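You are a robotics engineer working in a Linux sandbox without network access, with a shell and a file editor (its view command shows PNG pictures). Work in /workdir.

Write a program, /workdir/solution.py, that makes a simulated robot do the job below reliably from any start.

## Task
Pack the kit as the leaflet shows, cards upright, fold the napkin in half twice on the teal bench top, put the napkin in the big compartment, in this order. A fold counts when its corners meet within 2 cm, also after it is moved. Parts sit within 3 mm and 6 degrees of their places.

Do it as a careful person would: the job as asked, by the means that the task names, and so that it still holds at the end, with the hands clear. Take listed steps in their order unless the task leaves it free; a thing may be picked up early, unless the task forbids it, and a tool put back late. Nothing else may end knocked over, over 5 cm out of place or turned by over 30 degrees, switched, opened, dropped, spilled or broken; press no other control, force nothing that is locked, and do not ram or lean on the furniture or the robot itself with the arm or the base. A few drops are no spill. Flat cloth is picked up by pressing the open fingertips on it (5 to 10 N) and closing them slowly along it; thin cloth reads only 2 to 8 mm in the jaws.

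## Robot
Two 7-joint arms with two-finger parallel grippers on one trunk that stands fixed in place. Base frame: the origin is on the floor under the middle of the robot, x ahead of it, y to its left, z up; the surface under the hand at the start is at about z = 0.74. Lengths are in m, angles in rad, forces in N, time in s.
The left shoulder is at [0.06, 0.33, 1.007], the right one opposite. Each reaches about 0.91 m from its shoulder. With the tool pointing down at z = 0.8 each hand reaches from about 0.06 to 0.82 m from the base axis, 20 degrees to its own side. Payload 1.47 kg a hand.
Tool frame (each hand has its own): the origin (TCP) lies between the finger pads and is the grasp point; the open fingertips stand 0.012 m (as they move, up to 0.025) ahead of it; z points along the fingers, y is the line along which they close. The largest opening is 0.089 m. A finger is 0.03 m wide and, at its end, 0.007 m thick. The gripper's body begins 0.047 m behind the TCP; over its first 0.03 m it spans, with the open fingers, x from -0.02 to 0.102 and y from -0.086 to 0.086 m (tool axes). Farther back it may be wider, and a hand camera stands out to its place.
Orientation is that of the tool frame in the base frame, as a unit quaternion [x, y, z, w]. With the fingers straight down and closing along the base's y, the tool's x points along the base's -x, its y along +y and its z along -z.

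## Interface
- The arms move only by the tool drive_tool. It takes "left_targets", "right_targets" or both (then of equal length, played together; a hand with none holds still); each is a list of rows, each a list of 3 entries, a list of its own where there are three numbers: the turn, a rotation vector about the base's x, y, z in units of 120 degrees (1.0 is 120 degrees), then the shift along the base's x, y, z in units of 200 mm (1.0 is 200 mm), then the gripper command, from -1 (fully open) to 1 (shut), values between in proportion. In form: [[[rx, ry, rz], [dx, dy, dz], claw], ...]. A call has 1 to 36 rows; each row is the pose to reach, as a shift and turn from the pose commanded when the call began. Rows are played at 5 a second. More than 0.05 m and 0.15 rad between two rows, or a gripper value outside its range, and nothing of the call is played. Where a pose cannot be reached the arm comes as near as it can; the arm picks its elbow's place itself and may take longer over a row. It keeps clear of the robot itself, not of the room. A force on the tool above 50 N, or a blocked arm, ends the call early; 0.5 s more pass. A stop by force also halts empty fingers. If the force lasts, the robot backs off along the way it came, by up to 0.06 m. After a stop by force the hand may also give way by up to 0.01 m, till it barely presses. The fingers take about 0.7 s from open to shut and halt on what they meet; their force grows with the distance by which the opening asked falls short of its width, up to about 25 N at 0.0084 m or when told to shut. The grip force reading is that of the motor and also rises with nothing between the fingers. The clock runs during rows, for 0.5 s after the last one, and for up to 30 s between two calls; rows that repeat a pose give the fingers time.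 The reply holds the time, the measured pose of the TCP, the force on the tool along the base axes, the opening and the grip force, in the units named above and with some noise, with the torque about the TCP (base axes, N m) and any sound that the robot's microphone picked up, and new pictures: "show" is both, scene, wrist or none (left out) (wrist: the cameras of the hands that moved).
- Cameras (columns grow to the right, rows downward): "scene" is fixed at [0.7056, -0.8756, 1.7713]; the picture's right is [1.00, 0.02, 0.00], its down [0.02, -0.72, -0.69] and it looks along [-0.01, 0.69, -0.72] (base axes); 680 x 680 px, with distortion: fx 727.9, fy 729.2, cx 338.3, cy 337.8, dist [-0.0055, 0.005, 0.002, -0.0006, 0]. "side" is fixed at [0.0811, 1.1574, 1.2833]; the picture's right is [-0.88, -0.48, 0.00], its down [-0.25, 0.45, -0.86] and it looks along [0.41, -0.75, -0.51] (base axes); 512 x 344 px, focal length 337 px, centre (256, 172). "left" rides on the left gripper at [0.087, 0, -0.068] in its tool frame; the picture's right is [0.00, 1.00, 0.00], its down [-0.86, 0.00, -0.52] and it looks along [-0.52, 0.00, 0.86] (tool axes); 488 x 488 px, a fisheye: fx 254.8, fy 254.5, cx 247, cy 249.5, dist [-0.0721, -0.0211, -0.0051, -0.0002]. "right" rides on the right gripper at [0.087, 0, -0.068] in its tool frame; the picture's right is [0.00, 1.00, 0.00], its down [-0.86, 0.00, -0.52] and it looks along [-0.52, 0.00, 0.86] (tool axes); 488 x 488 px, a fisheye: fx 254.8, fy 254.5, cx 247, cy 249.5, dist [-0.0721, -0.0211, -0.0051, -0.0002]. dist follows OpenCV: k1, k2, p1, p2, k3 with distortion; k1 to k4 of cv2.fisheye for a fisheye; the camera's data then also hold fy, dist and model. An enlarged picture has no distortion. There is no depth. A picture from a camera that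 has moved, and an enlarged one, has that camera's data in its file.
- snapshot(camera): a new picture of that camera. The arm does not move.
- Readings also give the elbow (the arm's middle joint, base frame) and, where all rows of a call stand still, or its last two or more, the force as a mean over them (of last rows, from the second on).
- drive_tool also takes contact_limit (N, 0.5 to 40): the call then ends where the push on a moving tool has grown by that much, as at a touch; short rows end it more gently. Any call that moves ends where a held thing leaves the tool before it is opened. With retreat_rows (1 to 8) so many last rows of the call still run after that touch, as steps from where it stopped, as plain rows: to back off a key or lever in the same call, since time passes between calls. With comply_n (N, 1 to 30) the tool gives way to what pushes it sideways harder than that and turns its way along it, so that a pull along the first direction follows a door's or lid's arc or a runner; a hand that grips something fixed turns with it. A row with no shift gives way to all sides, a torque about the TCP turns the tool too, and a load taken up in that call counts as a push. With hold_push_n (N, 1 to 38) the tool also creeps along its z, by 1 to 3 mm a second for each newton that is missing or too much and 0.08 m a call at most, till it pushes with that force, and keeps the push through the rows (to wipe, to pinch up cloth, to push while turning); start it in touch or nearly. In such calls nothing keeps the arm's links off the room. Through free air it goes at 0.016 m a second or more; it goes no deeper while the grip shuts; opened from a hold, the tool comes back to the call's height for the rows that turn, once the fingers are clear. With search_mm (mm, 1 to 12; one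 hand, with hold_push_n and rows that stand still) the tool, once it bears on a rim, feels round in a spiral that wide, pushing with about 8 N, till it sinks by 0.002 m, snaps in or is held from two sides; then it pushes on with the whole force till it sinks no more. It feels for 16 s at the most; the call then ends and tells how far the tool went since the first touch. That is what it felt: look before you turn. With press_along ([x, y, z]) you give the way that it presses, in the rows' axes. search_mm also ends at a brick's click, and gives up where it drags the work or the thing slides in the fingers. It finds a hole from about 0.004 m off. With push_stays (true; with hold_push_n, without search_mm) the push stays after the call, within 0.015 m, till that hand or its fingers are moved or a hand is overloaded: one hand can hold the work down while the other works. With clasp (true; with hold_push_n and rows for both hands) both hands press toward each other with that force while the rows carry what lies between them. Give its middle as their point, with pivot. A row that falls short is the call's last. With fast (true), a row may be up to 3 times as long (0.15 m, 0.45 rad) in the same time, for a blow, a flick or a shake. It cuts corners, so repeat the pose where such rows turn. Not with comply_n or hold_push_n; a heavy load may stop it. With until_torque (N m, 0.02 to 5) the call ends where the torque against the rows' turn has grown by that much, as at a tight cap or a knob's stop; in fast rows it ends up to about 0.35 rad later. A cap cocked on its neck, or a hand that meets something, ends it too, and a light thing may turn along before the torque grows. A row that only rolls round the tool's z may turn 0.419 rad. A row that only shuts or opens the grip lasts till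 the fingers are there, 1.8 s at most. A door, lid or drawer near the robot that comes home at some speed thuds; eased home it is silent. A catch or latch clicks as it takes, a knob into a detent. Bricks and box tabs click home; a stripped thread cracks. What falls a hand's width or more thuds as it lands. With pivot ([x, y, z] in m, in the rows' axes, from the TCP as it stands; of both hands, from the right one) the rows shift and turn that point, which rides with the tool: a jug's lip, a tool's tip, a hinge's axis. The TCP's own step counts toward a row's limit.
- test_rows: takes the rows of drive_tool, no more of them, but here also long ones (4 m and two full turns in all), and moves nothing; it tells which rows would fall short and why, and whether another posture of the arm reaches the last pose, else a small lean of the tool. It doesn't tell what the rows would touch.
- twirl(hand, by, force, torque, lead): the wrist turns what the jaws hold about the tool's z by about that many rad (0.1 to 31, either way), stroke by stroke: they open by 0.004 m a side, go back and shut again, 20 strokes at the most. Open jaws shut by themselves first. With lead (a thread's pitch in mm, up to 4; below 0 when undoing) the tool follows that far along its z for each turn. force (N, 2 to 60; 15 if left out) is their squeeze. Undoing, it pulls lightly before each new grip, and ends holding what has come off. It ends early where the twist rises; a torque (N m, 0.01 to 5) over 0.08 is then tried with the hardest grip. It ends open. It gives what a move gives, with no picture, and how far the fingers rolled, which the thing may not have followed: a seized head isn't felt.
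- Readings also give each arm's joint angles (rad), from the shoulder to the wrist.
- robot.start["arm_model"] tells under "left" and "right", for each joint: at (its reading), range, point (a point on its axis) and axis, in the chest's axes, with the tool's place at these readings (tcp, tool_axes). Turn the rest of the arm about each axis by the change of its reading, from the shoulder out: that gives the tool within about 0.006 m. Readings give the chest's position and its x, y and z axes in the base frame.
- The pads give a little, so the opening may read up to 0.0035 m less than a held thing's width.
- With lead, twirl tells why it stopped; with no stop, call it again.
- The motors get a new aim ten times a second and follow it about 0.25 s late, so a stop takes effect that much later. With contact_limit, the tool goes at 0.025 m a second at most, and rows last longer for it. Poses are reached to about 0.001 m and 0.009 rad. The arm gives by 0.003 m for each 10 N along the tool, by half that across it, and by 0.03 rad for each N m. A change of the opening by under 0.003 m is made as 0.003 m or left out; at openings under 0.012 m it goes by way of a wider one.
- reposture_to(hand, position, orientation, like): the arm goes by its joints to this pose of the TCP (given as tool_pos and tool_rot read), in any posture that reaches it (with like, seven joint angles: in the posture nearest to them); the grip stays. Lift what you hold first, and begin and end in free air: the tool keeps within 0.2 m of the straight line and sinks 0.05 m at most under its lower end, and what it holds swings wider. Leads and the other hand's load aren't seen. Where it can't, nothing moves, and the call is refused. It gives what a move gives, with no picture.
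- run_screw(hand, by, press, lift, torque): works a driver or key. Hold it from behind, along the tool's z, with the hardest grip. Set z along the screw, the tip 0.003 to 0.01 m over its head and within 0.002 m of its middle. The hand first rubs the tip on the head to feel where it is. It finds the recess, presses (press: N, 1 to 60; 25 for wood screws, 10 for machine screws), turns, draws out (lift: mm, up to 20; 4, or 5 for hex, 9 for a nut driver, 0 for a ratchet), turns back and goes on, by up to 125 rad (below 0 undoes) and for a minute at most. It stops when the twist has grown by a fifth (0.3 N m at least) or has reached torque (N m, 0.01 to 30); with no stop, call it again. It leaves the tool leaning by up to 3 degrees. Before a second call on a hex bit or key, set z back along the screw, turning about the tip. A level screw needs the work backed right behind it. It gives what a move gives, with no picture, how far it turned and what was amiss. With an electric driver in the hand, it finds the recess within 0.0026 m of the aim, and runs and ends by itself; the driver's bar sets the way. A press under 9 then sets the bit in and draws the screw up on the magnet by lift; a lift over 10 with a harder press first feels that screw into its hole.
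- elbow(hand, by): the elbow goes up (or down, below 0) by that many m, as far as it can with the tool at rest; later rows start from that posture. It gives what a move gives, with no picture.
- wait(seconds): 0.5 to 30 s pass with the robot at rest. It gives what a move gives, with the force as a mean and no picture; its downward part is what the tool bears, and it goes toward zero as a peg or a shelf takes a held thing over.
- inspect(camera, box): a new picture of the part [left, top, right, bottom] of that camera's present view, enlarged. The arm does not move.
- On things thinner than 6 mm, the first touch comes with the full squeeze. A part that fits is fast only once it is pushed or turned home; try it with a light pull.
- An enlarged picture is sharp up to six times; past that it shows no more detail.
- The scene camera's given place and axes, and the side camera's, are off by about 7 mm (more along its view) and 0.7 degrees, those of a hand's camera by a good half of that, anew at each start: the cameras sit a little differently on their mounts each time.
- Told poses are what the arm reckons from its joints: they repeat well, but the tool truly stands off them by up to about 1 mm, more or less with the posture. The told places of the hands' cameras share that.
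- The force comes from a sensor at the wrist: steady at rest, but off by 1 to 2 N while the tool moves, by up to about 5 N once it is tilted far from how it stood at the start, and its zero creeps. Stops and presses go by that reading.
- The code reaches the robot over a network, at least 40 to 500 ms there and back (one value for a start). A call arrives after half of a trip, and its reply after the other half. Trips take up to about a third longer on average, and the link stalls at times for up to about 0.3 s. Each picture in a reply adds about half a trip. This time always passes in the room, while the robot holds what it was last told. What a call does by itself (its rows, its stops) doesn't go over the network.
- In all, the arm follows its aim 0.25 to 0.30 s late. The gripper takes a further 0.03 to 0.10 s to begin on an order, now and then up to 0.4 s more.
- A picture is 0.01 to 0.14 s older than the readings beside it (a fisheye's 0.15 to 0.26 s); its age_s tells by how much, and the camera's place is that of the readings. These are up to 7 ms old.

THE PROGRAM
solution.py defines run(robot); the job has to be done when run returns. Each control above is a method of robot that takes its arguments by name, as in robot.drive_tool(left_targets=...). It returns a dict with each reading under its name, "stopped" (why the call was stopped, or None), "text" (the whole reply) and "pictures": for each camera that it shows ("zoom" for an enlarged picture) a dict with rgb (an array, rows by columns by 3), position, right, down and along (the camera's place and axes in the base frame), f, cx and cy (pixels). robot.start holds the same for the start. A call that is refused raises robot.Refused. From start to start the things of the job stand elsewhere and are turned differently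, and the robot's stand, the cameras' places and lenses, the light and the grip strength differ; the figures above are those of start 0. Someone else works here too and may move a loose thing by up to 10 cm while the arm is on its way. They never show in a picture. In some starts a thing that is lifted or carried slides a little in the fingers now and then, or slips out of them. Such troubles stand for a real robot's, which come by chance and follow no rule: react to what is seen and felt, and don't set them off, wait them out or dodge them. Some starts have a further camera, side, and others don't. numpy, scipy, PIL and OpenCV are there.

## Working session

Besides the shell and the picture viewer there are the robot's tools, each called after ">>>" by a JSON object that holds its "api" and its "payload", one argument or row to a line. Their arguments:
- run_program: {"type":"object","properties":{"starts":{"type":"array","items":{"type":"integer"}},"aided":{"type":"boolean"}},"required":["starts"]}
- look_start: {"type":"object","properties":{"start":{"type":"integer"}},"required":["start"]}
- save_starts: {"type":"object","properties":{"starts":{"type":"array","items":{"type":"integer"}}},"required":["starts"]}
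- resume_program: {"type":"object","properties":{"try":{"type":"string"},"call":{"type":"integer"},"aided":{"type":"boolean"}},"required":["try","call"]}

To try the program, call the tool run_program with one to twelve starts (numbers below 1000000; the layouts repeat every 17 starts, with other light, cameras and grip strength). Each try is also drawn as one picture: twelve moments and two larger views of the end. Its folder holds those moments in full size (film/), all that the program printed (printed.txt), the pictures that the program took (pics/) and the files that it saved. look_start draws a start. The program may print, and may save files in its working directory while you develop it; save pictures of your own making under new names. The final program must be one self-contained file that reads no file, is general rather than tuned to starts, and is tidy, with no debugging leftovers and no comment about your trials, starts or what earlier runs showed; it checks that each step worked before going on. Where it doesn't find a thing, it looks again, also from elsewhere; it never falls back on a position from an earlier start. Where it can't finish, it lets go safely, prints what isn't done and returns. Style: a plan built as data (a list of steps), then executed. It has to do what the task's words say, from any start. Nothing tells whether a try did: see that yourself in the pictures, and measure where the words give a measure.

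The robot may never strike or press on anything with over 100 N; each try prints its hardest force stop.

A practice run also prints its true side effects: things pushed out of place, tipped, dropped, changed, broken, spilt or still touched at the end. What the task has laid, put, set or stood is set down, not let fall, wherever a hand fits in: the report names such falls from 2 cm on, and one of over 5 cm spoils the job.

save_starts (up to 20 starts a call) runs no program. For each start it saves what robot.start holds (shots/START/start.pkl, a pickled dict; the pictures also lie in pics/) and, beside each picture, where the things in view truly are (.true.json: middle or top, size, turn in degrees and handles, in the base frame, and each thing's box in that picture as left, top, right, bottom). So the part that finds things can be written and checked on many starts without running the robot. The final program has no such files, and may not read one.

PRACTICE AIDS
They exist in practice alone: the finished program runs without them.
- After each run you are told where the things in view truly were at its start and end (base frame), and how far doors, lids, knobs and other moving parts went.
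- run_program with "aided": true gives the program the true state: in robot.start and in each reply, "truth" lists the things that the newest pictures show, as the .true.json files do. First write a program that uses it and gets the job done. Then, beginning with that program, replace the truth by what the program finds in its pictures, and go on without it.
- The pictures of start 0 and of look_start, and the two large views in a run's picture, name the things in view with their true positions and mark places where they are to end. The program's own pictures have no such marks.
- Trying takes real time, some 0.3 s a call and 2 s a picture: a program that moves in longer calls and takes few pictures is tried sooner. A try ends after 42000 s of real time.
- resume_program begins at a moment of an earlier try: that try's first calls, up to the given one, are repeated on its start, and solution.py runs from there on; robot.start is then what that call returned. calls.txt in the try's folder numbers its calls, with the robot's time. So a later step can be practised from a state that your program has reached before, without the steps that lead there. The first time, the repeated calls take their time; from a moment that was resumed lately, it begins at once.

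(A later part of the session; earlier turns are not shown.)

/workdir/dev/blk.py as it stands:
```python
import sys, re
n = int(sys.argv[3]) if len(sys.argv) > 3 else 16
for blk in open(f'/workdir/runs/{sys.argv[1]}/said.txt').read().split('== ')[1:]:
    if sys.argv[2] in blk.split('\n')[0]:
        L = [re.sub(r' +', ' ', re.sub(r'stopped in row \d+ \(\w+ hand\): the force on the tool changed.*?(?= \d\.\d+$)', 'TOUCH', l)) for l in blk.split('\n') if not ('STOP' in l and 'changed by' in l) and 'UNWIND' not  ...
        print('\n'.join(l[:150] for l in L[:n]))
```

>>> {"api": "run_program", "payload": {
  "starts": [0,4,6,8,12,13,14,16],
  "aided": true
}}

```text
start 0: the program ran to its end; ended at 952 s after 625 calls; force stops 0; side effects: none; picture: runs/102_start0/film.png
truly, at the start (base frame, m): gift box middle [0.646, 0.064, 0.758], turned -89.0 degrees; dill seed jar middle [0.852, -0.324, 0.773], turned 113.0 degrees; mustard seed jar middle [0.646, -0.213, 0.773], turned -30.0 degrees; chilli flake jar middle [0.744, -0.319, 0.773], turned -59.0 degrees; peppercorn jar middle [0.513, -0.295, 0.773], turned 111.0 degrees; garlic bulb middle [0.748, -0.182, 0.766], turned 120.0 degrees; salt pot middle [0.579, -0.267, 0.769], turned -10.0 degrees; vinegar bottle middle [0.74, -0.253, 0.793], turned 151.0 degrees; wooden tamper middle [0.379, -0.115, 0.785], turned -33.0 degrees; box divider middle [0.63, -0.123, 0.767], turned 0.0 degrees; gift card middle [0.8, -0.122, 0.773], turned 0.0 degrees; kit price ticket middle [0.899, -0.119, 0.769], turned -76.0 degrees; napkin middle [0.617, 0.405, 0.742], its own corners [[0.417, 0.49, 0.741], [0.532, 0.207, 0.741], [0.819, 0.317, 0.741], [0.699, 0.609, 0.741]], 93% lying open;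 teal bench top top [0.663, 0.19, 0.74], turned -90.0 degrees; big compartment top [0.59, 0.063, 0.746], turned -89.0 degrees; cup tread middle [0.538, -0.71, 0.746], turned -90.0 degrees
truly, at the end (base frame, m): gift box middle [0.646, 0.064, 0.758], turned -89.0 degrees; dill seed jar middle [0.733, 0.144, 0.779], turned 124.0 degrees; mustard seed jar middle [0.733, 0.091, 0.779], turned -49.0 degrees; chilli flake jar middle [0.734, 0.038, 0.779], turned -28.0 degrees; peppercorn jar middle [0.736, -0.015, 0.779], turned 112.0 degrees; garlic bulb middle [0.788, 0.146, 0.772], turned 147.0 degrees; salt pot middle [0.789, 0.092, 0.775], turned -9.0 degrees; vinegar bottle middle [0.7, -0.086, 0.758], turned 87.0 degrees; wooden tamper middle [0.791, -0.014, 0.791], turned -42.0 degrees; box divider middle [0.7, 0.064, 0.769], turned 91.0 degrees; gift card middle [0.473, 0.097, 0.773], turned 91.0 degrees; kit price ticket middle [0.473, 0.002, 0.769], turned -89.0 degrees; napkin middle [0.617, 0.405, 0.742], its own corners [[0.417, 0.49, 0.741], [0.532, 0.207, 0.741], [0.819, 0.317, 0.741], [0.699, 0.609, 0.741]], 93% lying open; teal bench top top [0.663, 0.19, 0.74], turned -90.0 degrees; big compartment top [0.59, 0.063, 0.746], turned -89.0 degrees; divider rack middle [0.685, -0.124, 0.748], turned 0.0 degrees
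TROUBLE vinegar bottle no hand can take the vinegar bottle to its seat

start 4: the program crashed; ended at 928 s after 552 calls; force stops 0; side effects: none; picture: runs/102_start4/film.png
truly, at the start (base frame, m): gift box middle [0.631, -0.161, 0.758], turned -90.0 degrees; dill seed jar middle [0.597, -0.43, 0.773], turned 55.0 degrees; mustard seed jar middle [0.303, -0.295, 0.773], turned -2.0 degrees; chilli flake jar middle [0.916, -0.206, 0.773], turned -141.0 degrees; peppercorn jar middle [0.402, -0.322, 0.773], turned 72.0 degrees; garlic bulb middle [0.419, -0.427, 0.766], turned -168.0 degrees; salt pot middle [0.703, -0.442, 0.769], turned 52.0 degrees; vinegar bottle middle [0.656, -0.549, 0.793], turned -92.0 degrees; wooden tamper middle [0.495, -0.56, 0.785], turned 176.0 degrees; box divider middle [0.576, -0.321, 0.767], turned 1.0 degrees; gift card middle [0.746, -0.319, 0.773], turned 1.0 degrees; kit price ticket middle [0.822, -0.39, 0.769], turned -72.0 degrees; napkin middle [0.563, 0.199, 0.742], its own corners [[0.405, 0.349, 0.741], [0.414, 0.043, 0.741], [0.721, 0.045, 0.741], [0.712, 0.36, 0.741]], 92% lying open; teal bench top top [0.613, -0.01, 0.74], turned -90.0 degrees; big compartment top [0.575, -0.161, 0.746], turned -90.0 degrees; divider rack middle [0.631, -0.321, 0.748], turned 1.0 degrees
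truly, at the end (base frame, m): gift box middle [0.631, -0.161, 0.758], turned -90.0 degrees; dill seed jar middle [0.719, -0.081, 0.779], turned 86.0 degrees; mustard seed jar middle [0.72, -0.135, 0.779], turned -2.0 degrees; chilli flake jar middle [0.72, -0.188, 0.779], turned -101.0 degrees; peppercorn jar middle [0.721, -0.24, 0.779], turned 82.0 degrees; garlic bulb middle [0.776, -0.082, 0.772], turned -127.0 degrees; salt pot middle [0.776, -0.133, 0.775], turned 81.0 degrees; vinegar bottle middle [0.776, -0.186, 0.799], turned 136.0 degrees; wooden tamper middle [0.776, -0.241, 0.791], turned -114.0 degrees; box divider middle [0.686, -0.16, 0.769], turned 90.0 degrees; gift card middle [0.424, -0.126, 0.75], turned 93.0 degrees; kit price ticket middle [0.822, -0.39, 0.769], turned -72.0 degrees; napkin middle [0.563, 0.199, 0.742], its own corners [[0.405, 0.349, 0.741], [0.414, 0.043, 0.741], [0.721, 0.045, 0.741], [0.712, 0.36, 0.741]], 92% lying open; teal bench top top [0.613, -0.01, 0.74], turned -90.0 degrees; big compartment top [0.575, -0.161, 0.746], turned -90.0 degrees; cup tread middle [0.488, -0.91, 0.746], turned -90.0 degrees
TROUBLE gift card no hand can take the gift card to its seat
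Traceback (most recent call last):
  File "solution.py", line 2254, in run
    try: pk.pack(name)
         ~~~~~~~^^^^^^
  File "solution.py", line 1606, in pack
    goal, take, put = self.plan(part)
                      ~~~~~~~~~^^^^^^
  File "solution.py", line 1564, in plan
    take, put, cost = choose(self.rig.hands, part, grips, self.box @ goal, self.room(part), skew)
                                                                           ~~~~~~~~~^^^^^^
  File "solution.py", line 1267, in room
    clouds += [pose(self.parts[name].rack) for name, pose in self.racks.items()]
                    ~~~~~~~~~~^^^^^^
KeyError: 'gift card'

start 6: the program ran to its end; ended at 1659 s after 856 calls; force stops 0; side effects: none; picture: runs/102_start6/film.png
truly, at the start (base frame, m): gift box middle [0.583, -0.058, 0.758], turned -88.0 degrees; dill seed jar middle [0.415, -0.346, 0.773], turned 85.0 degrees; mustard seed jar middle [0.558, -0.281, 0.773], turned 135.0 degrees; chilli flake jar middle [0.852, -0.201, 0.773], turned -104.0 degrees; peppercorn jar middle [0.643, -0.349, 0.773], turned 100.0 degrees; garlic bulb middle [0.716, -0.377, 0.766], turned 59.0 degrees; salt pot middle [0.292, -0.299, 0.769], turned -120.0 degrees; vinegar bottle middle [0.54, -0.346, 0.793], turned -172.0 degrees; wooden tamper middle [0.341, -0.135, 0.785], turned 136.0 degrees; box divider middle [0.584, -0.217, 0.767], turned 0.0 degrees; gift card middle [0.754, -0.216, 0.773], turned 0.0 degrees; kit price ticket middle [0.841, -0.297, 0.769], turned -97.0 degrees; napkin middle [0.631, 0.345, 0.742], its own corners [[0.456, 0.475, 0.741], [0.501, 0.172, 0.741], [0.806, 0.211, 0.741], [0.759, 0.523, 0.741]], 92% lying open; teal bench top top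 [0.613, 0.09, 0.74], turned -90.0 degrees; big compartment top [0.527, -0.06, 0.746], turned -88.0 degrees; divider rack middle [0.639, -0.217, 0.748], turned 0.0 degrees
truly, at the end (base frame, m): gift box middle [0.583, -0.057, 0.758], turned -88.0 degrees; dill seed jar middle [0.669, 0.026, 0.779], turned 118.0 degrees; mustard seed jar middle [0.671, -0.027, 0.779], turned 147.0 degrees; chilli flake jar middle [0.672, -0.08, 0.779], turned -72.0 degrees; peppercorn jar middle [0.674, -0.133, 0.779], turned 123.0 degrees; garlic bulb middle [0.723, 0.027, 0.772], turned 62.0 degrees; salt pot middle [0.726, -0.025, 0.775], turned -8.0 degrees; vinegar bottle middle [0.728, -0.078, 0.799], turned -150.0 degrees; wooden tamper middle [0.729, -0.132, 0.791], turned 99.0 degrees; box divider middle [0.638, -0.055, 0.769], turned 92.0 degrees; gift card middle [0.409, -0.027, 0.773], turned 92.0 degrees; kit price ticket middle [0.525, -0.197, 0.757], turned 93.0 degrees; napkin middle [0.631, 0.345, 0.742], its own corners [[0.456, 0.475, 0.741], [0.501, 0.172, 0.741], [0.806, 0.211, 0.741], [0.759, 0.523, 0.741]], 92% lying open; teal bench top top [0.613, 0.09, 0.74], turned -90.0 degrees; big compartment top [0.527, -0.059, 0.746], turned -88.0 degrees; cup tread middle [0.488, -0.81, 0.746], turned -90.0 degrees
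TROUBLE price ticket the price ticket does not go into the rack

start 8: the program crashed; ended at 787 s after 531 calls; force stops 0; side effects: none; picture: runs/102_start8/film.png
truly, at the start (base frame, m): gift box middle [0.64, -0.07, 0.758], turned -89.0 degrees; dill seed jar middle [0.586, -0.343, 0.773], turned -137.0 degrees; mustard seed jar middle [0.695, -0.336, 0.773], turned -77.0 degrees; chilli flake jar middle [0.517, -0.428, 0.773], turned 149.0 degrees; peppercorn jar middle [0.58, -0.509, 0.773], turned 19.0 degrees; garlic bulb middle [0.849, -0.426, 0.766], turned -35.0 degrees; salt pot middle [0.871, -0.324, 0.769], turned -84.0 degrees; vinegar bottle middle [0.4, -0.348, 0.793], turned -82.0 degrees; wooden tamper middle [0.448, -0.475, 0.785], turned 58.0 degrees; box divider middle [0.522, -0.263, 0.767], turned -5.0 degrees; gift card middle [0.691, -0.277, 0.773], turned -5.0 degrees; kit price ticket middle [0.741, -0.407, 0.769], turned -68.0 degrees; napkin middle [0.591, 0.266, 0.742], its own corners [[0.431, 0.414, 0.741], [0.444, 0.108, 0.741], [0.751, 0.115, 0.741], [0.738, 0.429, 0.741]], 93% lying open; teal bench top top [0.613, 0.04, 0.74], turned -90.0 degrees; big compartment top [0.584, -0.071, 0.746], turned -89.0 degrees; divider rack middle [0.577, -0.268, 0.748], turned -5.0 degrees
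truly, at the end (base frame, m): gift box middle [0.64, -0.07, 0.758], turned -89.0 degrees; dill seed jar middle [0.727, 0.012, 0.779], turned -116.0 degrees; mustard seed jar middle [0.728, -0.042, 0.779], turned -76.0 degrees; chilli flake jar middle [0.729, -0.094, 0.779], turned 179.0 degrees; peppercorn jar middle [0.73, -0.147, 0.779], turned 50.0 degrees; garlic bulb middle [0.783, 0.013, 0.772], turned -32.0 degrees; salt pot middle [0.783, -0.041, 0.775], turned -63.0 degrees; vinegar bottle middle [0.785, -0.093, 0.799], turned -81.0 degrees; wooden tamper middle [0.785, -0.147, 0.791], turned 90.0 degrees; box divider middle [0.695, -0.069, 0.769], turned 91.0 degrees; gift card middle [0.46, -0.272, 0.786], turned -95.0 degrees; kit price ticket middle [0.741, -0.407, 0.769], turned -68.0 degrees; napkin middle [0.591, 0.266, 0.742], its own corners [[0.431, 0.414, 0.741], [0.444, 0.108, 0.741], [0.751, 0.115, 0.741], [0.738, 0.429, 0.741]], 93% lying open; teal bench top top [0.613, 0.04, 0.74], turned -90.0 degrees; big compartment top [0.584, -0.071, 0.746], turned -89.0 degrees; cup tread middle [0.488, -0.86, 0.746], turned -90.0 degrees
TROUBLE gift card no hand can take the gift card to its seat
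Traceback (most recent call last):
  File "solution.py", line 2254, in run
    try: pk.pack(name)
         ~~~~~~~^^^^^^
  File "solution.py", line 1606, in pack
    goal, take, put = self.plan(part)
                      ~~~~~~~~~^^^^^^
  File "solution.py", line 1564, in plan
    take, put, cost = choose(self.rig.hands, part, grips, self.box @ goal, self.room(part), skew)
                                                                           ~~~~~~~~~^^^^^^
  File "solution.py", line 1267, in room
    clouds += [pose(self.parts[name].rack) for name, pose in self.racks.items()]
                    ~~~~~~~~~~^^^^^^
KeyError: 'gift card'

start 12: the program crashed; ended at 886 s after 553 calls; force stops 0; side effects: none; picture: runs/102_start12/film.png
truly, at the start (base frame, m): gift box middle [0.631, -0.054, 0.758], turned -89.0 degrees; dill seed jar middle [0.807, -0.435, 0.773], turned -137.0 degrees; mustard seed jar middle [0.908, -0.223, 0.773], turned 74.0 degrees; chilli flake jar middle [0.334, -0.267, 0.773], turned 25.0 degrees; peppercorn jar middle [0.466, -0.315, 0.773], turned -101.0 degrees; garlic bulb middle [0.705, -0.31, 0.766], turned 104.0 degrees; salt pot middle [0.536, -0.286, 0.769], turned 152.0 degrees; vinegar bottle middle [0.376, -0.092, 0.793], turned -84.0 degrees; wooden tamper middle [0.669, -0.374, 0.785], turned 114.0 degrees; box divider middle [0.573, -0.215, 0.767], turned 0.0 degrees; gift card middle [0.743, -0.214, 0.773], turned 0.0 degrees; kit price ticket middle [0.845, -0.301, 0.769], turned -64.0 degrees; napkin middle [0.639, 0.336, 0.742], its own corners [[0.456, 0.455, 0.741], [0.521, 0.155, 0.741], [0.823, 0.214, 0.741], [0.756, 0.522, 0.741]], 92% lying open; teal bench top top [0.613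, 0.09, 0.74], turned -90.0 degrees; big compartment top [0.575, -0.054, 0.746], turned -89.0 degrees; divider rack middle [0.628, -0.215, 0.748], turned 0.0 degrees
truly, at the end (base frame, m): gift box middle [0.631, -0.052, 0.758], turned -89.0 degrees; dill seed jar middle [0.717, 0.029, 0.779], turned -96.0 degrees; mustard seed jar middle [0.718, -0.025, 0.779], turned -25.0 degrees; chilli flake jar middle [0.719, -0.078, 0.779], turned 46.0 degrees; peppercorn jar middle [0.72, -0.132, 0.779], turned -91.0 degrees; garlic bulb middle [0.773, 0.029, 0.772], turned 150.0 degrees; salt pot middle [0.774, -0.024, 0.775], turned 143.0 degrees; vinegar bottle middle [0.775, -0.077, 0.799], turned -24.0 degrees; wooden tamper middle [0.776, -0.128, 0.791], turned 145.0 degrees; box divider middle [0.686, -0.051, 0.769], turned 91.0 degrees; gift card middle [0.42, -0.018, 0.741], turned 91.0 degrees; kit price ticket middle [0.845, -0.301, 0.769], turned -64.0 degrees; napkin middle [0.639, 0.336, 0.742], its own corners [[0.456, 0.455, 0.741], [0.521, 0.155, 0.741], [0.823, 0.214, 0.741], [0.756, 0.522, 0.741]], 92% lying open; teal bench top top [0.613, 0.09, 0.74], turned -90.0 degrees; big compartment top [0.575, -0.053, 0.746], turned -89.0 degrees; cup tread middle [0.488, -0.81, 0.746], turned -90.0 degrees
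TROUBLE gift card no hand can take the gift card to its seat
Traceback (most recent call last):
  File "solution.py", line 2254, in run
    try: pk.pack(name)
         ~~~~~~~^^^^^^
  File "solution.py", line 1606, in pack
    goal, take, put = self.plan(part)
                      ~~~~~~~~~^^^^^^
  File "solution.py", line 1564, in plan
    take, put, cost = choose(self.rig.hands, part, grips, self.box @ goal, self.room(part), skew)
                                                                           ~~~~~~~~~^^^^^^
  File "solution.py", line 1267, in room
    clouds += [pose(self.parts[name].rack) for name, pose in self.racks.items()]
                    ~~~~~~~~~~^^^^^^
KeyError: 'gift card'

start 13: the program ran to its end; ended at 1499 s after 825 calls; force stops 0; side effects: none; picture: runs/102_start13/film.png
truly, at the start (base frame, m): gift box middle [0.539, -0.045, 0.758], turned -94.0 degrees; dill seed jar middle [0.846, -0.418, 0.773], turned -64.0 degrees; mustard seed jar middle [0.859, -0.278, 0.773], turned 66.0 degrees; chilli flake jar middle [0.42, -0.447, 0.773], turned 81.0 degrees; peppercorn jar middle [0.653, -0.426, 0.773], turned 119.0 degrees; garlic bulb middle [0.432, -0.336, 0.766], turned 50.0 degrees; salt pot middle [0.341, -0.279, 0.769], turned -44.0 degrees; vinegar bottle middle [0.591, -0.415, 0.793], turned -179.0 degrees; wooden tamper middle [0.747, -0.411, 0.785], turned 158.0 degrees; box divider middle [0.546, -0.238, 0.767], turned 6.0 degrees; gift card middle [0.715, -0.22, 0.773], turned 6.0 degrees; kit price ticket middle [0.669, -0.351, 0.769], turned -52.0 degrees; napkin middle [0.547, 0.282, 0.742], its own corners [[0.361, 0.395, 0.741], [0.434, 0.098, 0.741], [0.734, 0.166, 0.741],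 [0.658, 0.471, 0.741]], 92% lying open; teal bench top top [0.613, 0.09, 0.74], turned -90.0 degrees; big compartment top [0.483, -0.041, 0.746], turned -94.0 degrees; cup tread middle [0.488, -0.81, 0.746], turned -90.0 degrees
truly, at the end (base frame, m): gift box middle [0.54, -0.042, 0.758], turned -94.0 degrees; dill seed jar middle [0.634, 0.03, 0.779], turned -39.0 degrees; mustard seed jar middle [0.63, -0.022, 0.779], turned 73.0 degrees; chilli flake jar middle [0.626, -0.075, 0.779], turned 127.0 degrees; peppercorn jar middle [0.623, -0.128, 0.779], turned 145.0 degrees; garlic bulb middle [0.69, 0.027, 0.772], turned 102.0 degrees; salt pot middle [0.686, -0.027, 0.775], turned -7.0 degrees; vinegar bottle middle [0.682, -0.079, 0.799], turned -143.0 degrees; wooden tamper middle [0.679, -0.132, 0.791], turned 72.0 degrees; box divider middle [0.595, -0.047, 0.769], turned 86.0 degrees; gift card middle [0.368, 0.007, 0.773], turned -94.0 degrees; kit price ticket middle [0.41, -0.179, 0.742], turned -13.0 degrees; napkin middle [0.547, 0.282, 0.742], its own corners [[0.361, 0.395, 0.741], [0.434, 0.098, 0.741], [0.734, 0.166, 0.741], [0.658, 0.471, 0.741]], 92% lying open; teal bench top top [0.613, 0.09, 0.74], turned -90.0 degrees; big compartment top [0.484, -0.038, 0.746], turned -94.0 degrees; cup tread middle [0.488, -0.81, 0.746], turned -90.0 degrees
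TROUBLE price ticket no hand can take the price ticket to its seat

start 14: the program ran to its end; ended at 1107 s after 654 calls; force stops 0; side effects: none; picture: runs/102_start14/film.png
truly, at the start (base frame, m): gift box middle [0.596, -0.058, 0.758], turned -92.0 degrees; dill seed jar middle [0.568, -0.393, 0.773], turned 87.0 degrees; mustard seed jar middle [0.349, -0.262, 0.773], turned 153.0 degrees; chilli flake jar middle [0.718, -0.356, 0.773], turned -125.0 degrees; peppercorn jar middle [0.459, -0.272, 0.773], turned 100.0 degrees; garlic bulb middle [0.634, -0.376, 0.766], turned -5.0 degrees; salt pot middle [0.63, -0.299, 0.769], turned -148.0 degrees; vinegar bottle middle [0.804, -0.395, 0.793], turned -172.0 degrees; wooden tamper middle [0.383, -0.347, 0.785], turned -41.0 degrees; box divider middle [0.573, -0.215, 0.767], turned 0.0 degrees; gift card middle [0.743, -0.214, 0.773], turned 0.0 degrees; kit price ticket middle [0.859, -0.208, 0.769], turned -95.0 degrees; napkin middle [0.635, 0.311, 0.742], its own corners [[0.459, 0.44, 0.741], [0.507, 0.137, 0.741], [0.812, 0.179, 0.741], [0.762, 0.49, 0.741]], 93% lying open; teal bench top top [0.613, 0.09, 0.74], turned -90.0 degrees; big compartment top [0.54, -0.056, 0.746], turned -92.0 degrees; divider rack middle [0.628, -0.215, 0.748], turned 0.0 degrees
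truly, at the end (base frame, m): gift box middle [0.596, -0.058, 0.758], turned -92.0 degrees; dill seed jar middle [0.688, 0.019, 0.779], turned 107.0 degrees; mustard seed jar middle [0.686, -0.035, 0.779], turned 141.0 degrees; chilli flake jar middle [0.684, -0.087, 0.779], turned -103.0 degrees; peppercorn jar middle [0.682, -0.141, 0.779], turned 109.0 degrees; garlic bulb middle [0.743, 0.017, 0.772], turned -37.0 degrees; salt pot middle [0.742, -0.036, 0.775], turned -131.0 degrees; vinegar bottle middle [0.741, -0.089, 0.799], turned -154.0 degrees; wooden tamper middle [0.738, -0.142, 0.791], turned -49.0 degrees; box divider middle [0.651, -0.06, 0.769], turned 88.0 degrees; gift card middle [0.426, -0.017, 0.773], turned 88.0 degrees; kit price ticket middle [0.657, -0.115, 0.785], turned 177.0 degrees; napkin middle [0.635, 0.311, 0.742], its own corners [[0.459, 0.44, 0.741], [0.507, 0.137, 0.741], [0.812, 0.179, 0.741], [0.762, 0.49, 0.741]], 93% lying open; teal bench top top [0.613, 0.09, 0.74], turned -90.0 degrees; big compartment top [0.54, -0.056, 0.746], turned -92.0 degrees; cup tread middle [0.488, -0.81, 0.746], turned -90.0 degrees
TROUBLE price ticket no hand can take the price ticket to its seat

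start 16: the program crashed; ended at 867 s after 490 calls; force stops 0; side effects: none; picture: runs/102_start16/film.png
truly, at the start (base frame, m): gift box middle [0.621, -0.134, 0.758], turned -94.0 degrees; dill seed jar middle [0.443, -0.386, 0.773], turned 58.0 degrees; mustard seed jar middle [0.481, -0.544, 0.773], turned 55.0 degrees; chilli flake jar middle [0.851, -0.415, 0.773], turned 173.0 degrees; peppercorn jar middle [0.49, -0.447, 0.773], turned 52.0 degrees; garlic bulb middle [0.681, -0.391, 0.766], turned 88.0 degrees; salt pot middle [0.313, -0.372, 0.769], turned 44.0 degrees; vinegar bottle middle [0.824, -0.316, 0.793], turned -100.0 degrees; wooden tamper middle [0.642, -0.473, 0.785], turned 61.0 degrees; box divider middle [0.528, -0.31, 0.767], turned 1.0 degrees; gift card middle [0.698, -0.305, 0.773], turned 1.0 degrees; kit price ticket middle [0.743, -0.399, 0.769], turned -82.0 degrees; napkin middle [0.617, 0.219, 0.742], its own corners [[0.451, 0.359, 0.741], [0.478, 0.054, 0.741], [0.784, 0.075, 0.741], [0.756, 0.389, 0.741]], 93% lying open; teal bench top top [0.613, -0.01, 0.74], turned -90.0 degrees; big compartment top [0.565, -0.13, 0.746], turned -94.0 degrees; cup tread middle [0.488, -0.91, 0.746], turned -90.0 degrees
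truly, at the end (base frame, m): gift box middle [0.622, -0.133, 0.758], turned -94.0 degrees; dill seed jar middle [0.716, -0.059, 0.779], turned 83.0 degrees; mustard seed jar middle [0.713, -0.112, 0.779], turned 102.0 degrees; chilli flake jar middle [0.709, -0.166, 0.779], turned -140.0 degrees; peppercorn jar middle [0.706, -0.218, 0.779], turned 78.0 degrees; garlic bulb middle [0.77, -0.062, 0.772], turned 112.0 degrees; salt pot middle [0.769, -0.117, 0.775], turned 110.0 degrees; vinegar bottle middle [0.765, -0.17, 0.799], turned -84.0 degrees; wooden tamper middle [0.762, -0.222, 0.791], turned 102.0 degrees; box divider middle [0.677, -0.136, 0.769], turned 86.0 degrees; gift card middle [0.498, -0.112, 0.747], turned 86.0 degrees; kit price ticket middle [0.743, -0.399, 0.769], turned -82.0 degrees; napkin middle [0.617, 0.219, 0.742], its own corners [[0.451, 0.359, 0.741], [0.478, 0.054, 0.741], [0.784, 0.075, 0.741], [0.756, 0.389, 0.741]], 93% lying open; teal bench top top [0.613, -0.01, 0.74], turned -90.0 degrees; big compartment top [0.566, -0.13, 0.746], turned -94.0 degrees; cup tread middle [0.488, -0.91, 0.746], turned -90.0 degrees
TROUBLE gift card no hand can take the gift card to its seat
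Traceback (most recent call last):
  File "solution.py", line 2254, in run
    try: pk.pack(name)
         ~~~~~~~^^^^^^
  File "solution.py", line 1606, in pack
    goal, take, put = self.plan(part)
                      ~~~~~~~~~^^^^^^
  File "solution.py", line 1564, in plan
    take, put, cost = choose(self.rig.hands, part, grips, self.box @ goal, self.room(part), skew)
                                                                           ~~~~~~~~~^^^^^^
  File "solution.py", line 1267, in room
    clouds += [pose(self.parts[name].rack) for name, pose in self.racks.items()]
                    ~~~~~~~~~~^^^^^^
KeyError: 'gift card'
```

```bash
cd /workdir; for s in 0 4 6 8 12 13 14 16; do echo "## $s"; grep -E "DROP|TRUE|TROUBLE|NO GRIP" runs/102_start$s/said.txt | awk '!/DROP/' | sed -E 's/^ *[0-9]+ +//; s/ +/ /g; s/TRUE //; s/stopped in.*changed.* ([0-9.]+)$/touch \1/' | cut -c1-80 | head -9; done
```

```text
## 0
vinegar bottle [52.7,-150.5,18.0] tilt 90 err [0.7,-0.1,0.2]
TROUBLE no hand can take the vinegar bottle to its seat
gift card [152.9,-192.1,33.0] tilt 3 err [0.7,0.6,0.0]
price ticket [249.5,-187.0,29.0] tilt 1 err [0.1,-0.2,0.0]
## 4
vinegar bottle [112.1,-23.0,40.0] tilt 90 err [-1.0,0.0,-1.1]
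gift card [-207.5,34.8,10.0] tilt 106 err [-0.5,-0.2,0.3]
TROUBLE no hand can take the gift card to its seat
## 6
salt pot [102.4,-13.4,42.0] tilt 90 err [-0.9,-0.4,-0.3]
gift card [-12.9,-46.7,7.0] tilt 90 err [1.3,-2.0,-0.5]
price ticket [-69.2,-143.4,18.0] tilt 90 err [-0.3,2.6,-1.7]
TROUBLE the price ticket does not go into the rack
## 8
gift card [-57.0,-80.3,26.0] tilt 109 err [-0.1,-0.1,0.8]
NO GRIP out of reach: row 1 (row 1: the arm would meet the other arm; short by 0
gift card [-182.9,-199.3,46.0] tilt 90 err [-460.2,-345.1,15.0]
TROUBLE no hand can take the gift card to its seat
## 12
mustard jar [103.5,11.4,37.0] tilt 80 err [0.0,0.8,-4.6]
gift card [-209.3,37.7,1.0] tilt 90 err [1.0,-1.1,-0.5]
TROUBLE no hand can take the gift card to its seat
## 13
tamper [297.0,-170.7,15.0] tilt 96 err [-0.9,-2.0,-0.2]
gift card [82.8,-128.2,38.0] tilt 78 err [-0.4,-1.6,-0.1]
price ticket [-125.8,-155.3,2.0] tilt 90 err [0.8,-1.5,-2.5]
NO GRIP touch 0.00
price ticket [-121.6,-142.1,2.0] tilt 90 err [0.3,-0.5,-0.0]
TROUBLE no hand can take the price ticket to its seat
## 14
tamper [-135.4,-370.4,15.0] tilt 96 err [-0.4,-0.6,0.1]
gift card [152.1,-149.9,33.0] tilt 3 err [-0.5,-1.9,0.0]
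price ticket [62.3,-55.9,45.0] tilt 90 err [-202.0,-179.3,11.8]
TROUBLE no hand can take the price ticket to its seat
## 16
tamper [82.5,-336.2,15.0] tilt 96 err [-0.4,-0.9,-0.2]
gift card [-125.0,13.4,7.0] tilt 90 err [0.9,-0.8,-0.5]
TROUBLE no hand can take the gift card to its seat
```

```bash
cd /workdir && python3 dev/blk.py 102_start8 gift 20; python3 dev/blk.py 102_start6 price 40 | tail -n +8 | grep -v "true-"
```

```text
gift card 473
 61 gift card 2.22 r w3+10 sw-10 t15 r-0 j103,-3,28,13 | r w3+10 sw55 t15 r0 j128,20,29,-76 -0.17
 63 pre None [0.1,-2.3,-0.0] 1.76 1.60
 63 true-placed [-0.1,0.8,0.0] tilt 1
 63 grip -0.0002 [-0.0,-0.2,0.0] 1.00 -0.77
 63 DROP 9 19 [590.3,-168.8,149.6]
 71 survey [] ['gift card']
 71 TRUE gift card [-57.0,-80.3,26.0] tilt 109 err [-0.1,-0.1,0.8]
 71 gift card 34.00 r w58+8 sw4 t-24 r20 j79,-14,80,4 | r w58+4 sw78 t75 r-0 j127,55,69,-157 -0.15
 74 pre None [-0.3,-0.1,-0.4] 0.50 1.73
 74 true-placed [-0.5,0.2,0.9] tilt 109
 75 grip 0.00 [-0.0,0.2,-0.0] 0.52 -2.58
 76 held [0.2,-0.0,-2.3] [0.1,-0.2,0.0] 0.52 0.87 0.87
 76 true-believed [-0.2,0.0,2.5] tilt 90
 76 lower 2 [-2.6] [2.6,0.1]
 77 held [0.1,-0.0,0.0] [0.1,-0.1,0.0] 0.52 0.57 0.57
 77 gift card 3.46 l w3+10 sw53 t65 r-0 j94,-26,21,109 | l w3+10 sw-47 t-25 r0 j86,-12,73,-36 -0.17
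 80 pre out of reach: row 1 (row 1: the arm would meet the other arm; short by 0.019 m and 0.017 rad) [4.1,12.9,0.1] 158.04 1.71
 80 true-placed [-0.2,-1.5,1.1] tilt 90
 80 gift card 9.60 l w3+10 sw20 t53 r-22 j76,-34,46,88 | l w3+10 sw-47 t-30 r0 j80,-13,79,-35 -0.17
118 TRUE price ticket [-69.2,-143.4,18.0] tilt 90 err [-0.3,2.6,-1.7]
118 price ticket 119.05 r w50+8 sw74 t1 r-3 j124,3,39,-77 | r w50+4 sw78 t75 r-0 j115,50,65,-147 -0.04
121 pre None [-4.6,-0.3,-0.2] 16.81 1.30
121 price ticket 123.84 r w50+8 sw75 t-15 r0 j121,-16,43,-58 | r w50+4 sw78 t75 r-0 j115,49,63,-146 -0.04
124 pre None [5.2,3.1,-0.1] 21.20 1.30
124 price ticket 117.76 r w50+8 sw73 t6 r-3 j124,8,38,-82 | r w50+4 sw78 t75 r-0 j115,50,65,-147 -0.04
127 pre None [-5.8,-4.2,0.6] 27.44 1.29
127 price ticket 125.01 r w50+8 sw-99 t-24 r-3 j131,36,32,61 | r w50+4 sw-106 t60 r0 j95,-32,81,141 -0.04
130 pre None [1.8,-2.2,0.2] 6.99 1.41
130 price ticket 125.30 r w50+8 sw-103 t-30 r-0 j128,40,37,59 | r w50+4 sw-106 t60 r0 j95,-32,81,141 -0.04
133 pre None [-0.0,0.3,-0.0] 0.12 1.34
134 grip 0.00 [1.1,0.0,0.0] 0.82 1.68
135 held [0.4,-0.1,-0.4] [0.2,0.8,0.2] 0.82 1.00 1.00
135 lower 0 [11.1,11.2,11.0,11.1,11.1] [11.1,0.3]
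136 held [-0.3,-0.2,-0.2] [0.1,1.9,0.1] 0.82 1.00 1.00
136 lower 0 [10.7,11.0,10.8,10.8,10.8] [10.8,0.6]
137 held [-0.1,-0.1,-0.3] [-0.1,1.2,0.2] 0.82 1.00 1.00
137 lower 0 [10.6,10.6,10.6,10.4,10.5] [10.5,0.1]
137 TROUBLE the price ticket does not go into the rack
```

```bash
cd /workdir && python3 dev/blk.py 102_start6 price 60 | grep "true-" | tr '\n' ' '; python3 dev/blk.py 102_start13 price 60 | tail -n +8 | cut -c1-130;  python3 dev/blk.py 102_start6 gift 60 | tail -n +9 | cut -c1-120; python3 dev/show.py 102_start6 "130,131,132,133,134,135" 3 350
```

```text
109 true-placed [1.7,-1.3,0.0] tilt 0 121 true-placed [-0.5,-1.5,-1.4] tilt 90 124 true-placed [-0.8,2.7,-5.9] tilt 90 127 true-placed [-0.2,-2.6,-1.2] tilt 90 130 true-placed [-0.1,-1.7,-0.6] tilt 90 133 true-placed [-0.1,-1.7,-0.9] tilt 90 135 true-believed [-0.0,-1.7,1.1] tilt 90 136 true-believed [-0.2,-1.6,0.8] tilt 90 137 true-believed [-0.7,-0.8,1.3] tilt 90 114 TRUE price ticket [-125.8,-155.3,2.0] tilt 90 err [0.8,-1.5,-2.5]
114 price ticket 22.36 r w48+8 sw-58 t-10 r-1 j143,15,33,42 | r w48+4 sw87 t75 r-0 j115,47,75,-149 -0.04
117 pre None [-25.2,0.7,24.8] 179.41 1.55
117 true-placed [0.4,-1.5,-2.5] tilt 90
117 price ticket 33.05 r w50+8 sw-57 t-10 r1 j142,12,35,44 | r w50+4 sw-99 t75 r0 j104,-39,84,147 -0.02
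120 pre None [1.6,-2.5,0.0] 5.58 1.68
120 true-placed [-0.7,-0.5,-0.0] tilt 90
120 NO GRIP TOUCH 0.00
128 survey [] ['price ticket']
128 TRUE price ticket [-121.6,-142.1,2.0] tilt 90 err [0.3,-0.5,-0.0]
128 TROUBLE no hand can take the price ticket to its seat

 90 gift card 52.59 r w58+8 sw20 t30 r0 j137,-5,-8,-25 | r w58+4 sw-99 t-60 r0 j93,40,62,55 0.08
 93 pre None [-0.9,-0.0,59.3] 179.85 1.63
 93 true-placed [1.1,-0.4,-0.5] tilt 90
 93 gift card 50.63 r w58+8 sw20 t30 r0 j137,-5,-8,-26 | r w58+4 sw73 t-60 r-0 j94,-33,84,-40 -0.04
 96 pre None [-0.5,-0.0,0.0] 0.17 1.72
 96 true-placed [0.7,-0.8,-0.5] tilt 90
 97 grip 0.0001 [-0.0,-0.1,-0.1] 0.62 -2.65
 98 held [0.4,-0.0,0.1] [0.0,0.0,-0.2] 0.62 0.56 0.56
 98 true-believed [-0.8,-0.9,-1.4] tilt 90
 98 lower 1 [1.7,1.7] [-1.7,-0.5]
 99 held [0.0,-0.0,-1.3] [0.1,0.0,-0.1] 0.62 0.46 0.46
100 held [-0.0,0.0,-0.0] [0.1,0.0,-0.3] 0.62 0.60 0.60
100 true-believed [0.1,-0.9,-0.4] tilt 89
100 lower 1 [1.7,1.8] [-1.8,0.2]
101 held [0.0,-0.0,-1.3] [0.1,0.0,-0.1] 0.62 0.47 0.47
101 gift card 3.77 l w3+10 sw52 t55 r-0 j94,-22,21,98 | l w3+10 sw-42 t-35 r0 j88,-14,82,-29 -0.17
104 pre None [3.8,13.2,2.5] 22.12 1.65
104 true-placed [0.6,-0.3,1.2] tilt 90
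104 gift card 6.95 l w3+10 sw6 t61 r-22 j79,-36,41,96 | l w3+10 sw-42 t-20 r0 j104,-11,63,-32 -0.17
107 pre None [-0.9,-0.6,-0.5] 0.75 1.63
107 true-placed [0.1,-0.4,-0.3] tilt 90
107 grip -0.0002 [0.0,-0.0,-0.0] 1.00 -0.60
108 box [0.5,-0.3,1.6,0.0,0.0,1.3] 0.80 186
108 true-believed [0.8,0.3,0.4] tilt 0
108 lower 3 [10.3,2.2,-0.2] [-0.2,0.0]
108 true-placed [-1.7,-0.3,0.0] tilt 4
108 tap True 1.10
108 true-placed [0.3,-0.3,0.0] tilt 1
108 
```

View /tmp/m1.png

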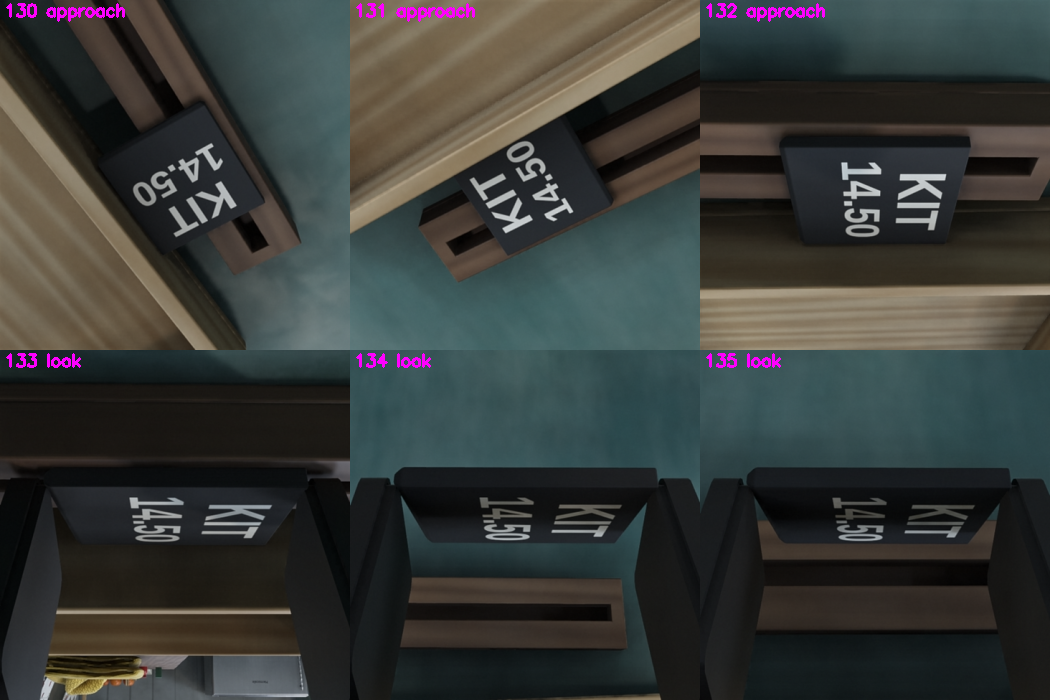

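```bash
cd /workdir/dev && grep -n "hold_push_n" p8_fold.py; grep -n -A14 "def press\|def drag\|def slide" p8_fold.py | head -60; sed -n '/def advance/,$p' p6_pack.py
```

```text
25:    dev_stopped = hands[0].rig.play(paths, claws, hold_push_n=force, press_along=[0, 0, -1])
196:        hand.play([hand.pose] * 6 + path, hold_push_n=3, press_along=[0, 0, -1])
316:        rig.play(paths, {}, hold_push_n=3, press_along=[0, 0, -1])
191:    def slide(self, point, yaw, layers, start, goal):
192-        """Presses the left hand's open fingertips on a point of the cloth, and slides it from one frame to another."""
193-        hand = self.rig.left
194-        self.touch_down({hand: (point, yaw, 0.0)}, 0.08, layers)
195-        path = between(hand.pose, [goal @ start.inv() @ hand.pose], 0.02, 0.25)
196-        hand.play([hand.pose] * 6 + path, hold_push_n=3, press_along=[0, 0, -1])
197-        hand.move(hand.pose + 0.04 * UP)
198-
199-    def confirm(self, angle, shares):
200-        """Makes sure that the napkin's sides along and across the heading are these shares of its full size."""
201-        excess = self.cloth.sides(angle) - self.size * np.array(shares)[:, None]
202-        say('excess', excess.ravel() * 1000)
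203-        if abs(excess).max() > 0.04:
204-            raise Trouble('the napkin does not lie neatly folded')
205-
    def advance(self, part, goal, take, put):
        """Takes the part to its goal, or back if it does not go into its seat; tells if it was left in its seat."""
        hand, expected = take.hand, part.pose
        if not self.approach(part, take):
            return False
        place = part.pose @ expected.inv() @ take.pose
        hold, seated = self.take(part, take, place), False
        if not hold:
            self.survey(part)
            return False
        if goal.gap(part.seat)[0] > 0.02:
            (self.shelve if part.rest else self.set_down)(hold, put.pose)
            part.pose = put.pose
        elif self.insert(hold, self.box.inv() @ put.pose):
            seated = True
        else:
            self.set_down(hold, place)
        hand.grip(put.opening if seated else take.width + 0.008)
        hand.rise()
        return seated

    def confirm(self, hand, part):
        """Counts the part as packed if it stands in its seat under the hand, and else looks for it."""
        part.pose = seat = self.box @ part.seat
        test = self.feel_seated if part.rest else self.see_seated
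        part.packed = norm((hand.pose.p - seat.p)[:2]) < 0.08 and test(hand, part)
        if not part.packed:
            part.absent = []
            self.survey(part)
            part.packed = not part.rest and norm(part.pose(part.height * UP) - seat(part.height * UP)) < 0.004

    def pack(self, name):
        part = self.parts[name]
        for _ in range(10):
            goal, take, put = self.plan(part)
            try:
                if self.advance(part, goal, take, put):
                    self.confirm(take.hand, part)
            except Slipped as slipped:
                print(f'Looking again: {slipped}.')
                take.hand.rise()
                self.confirm(take.hand, part)
            if part.packed:
                return
        raise Trouble(f'the {name} cannot be packed')
```

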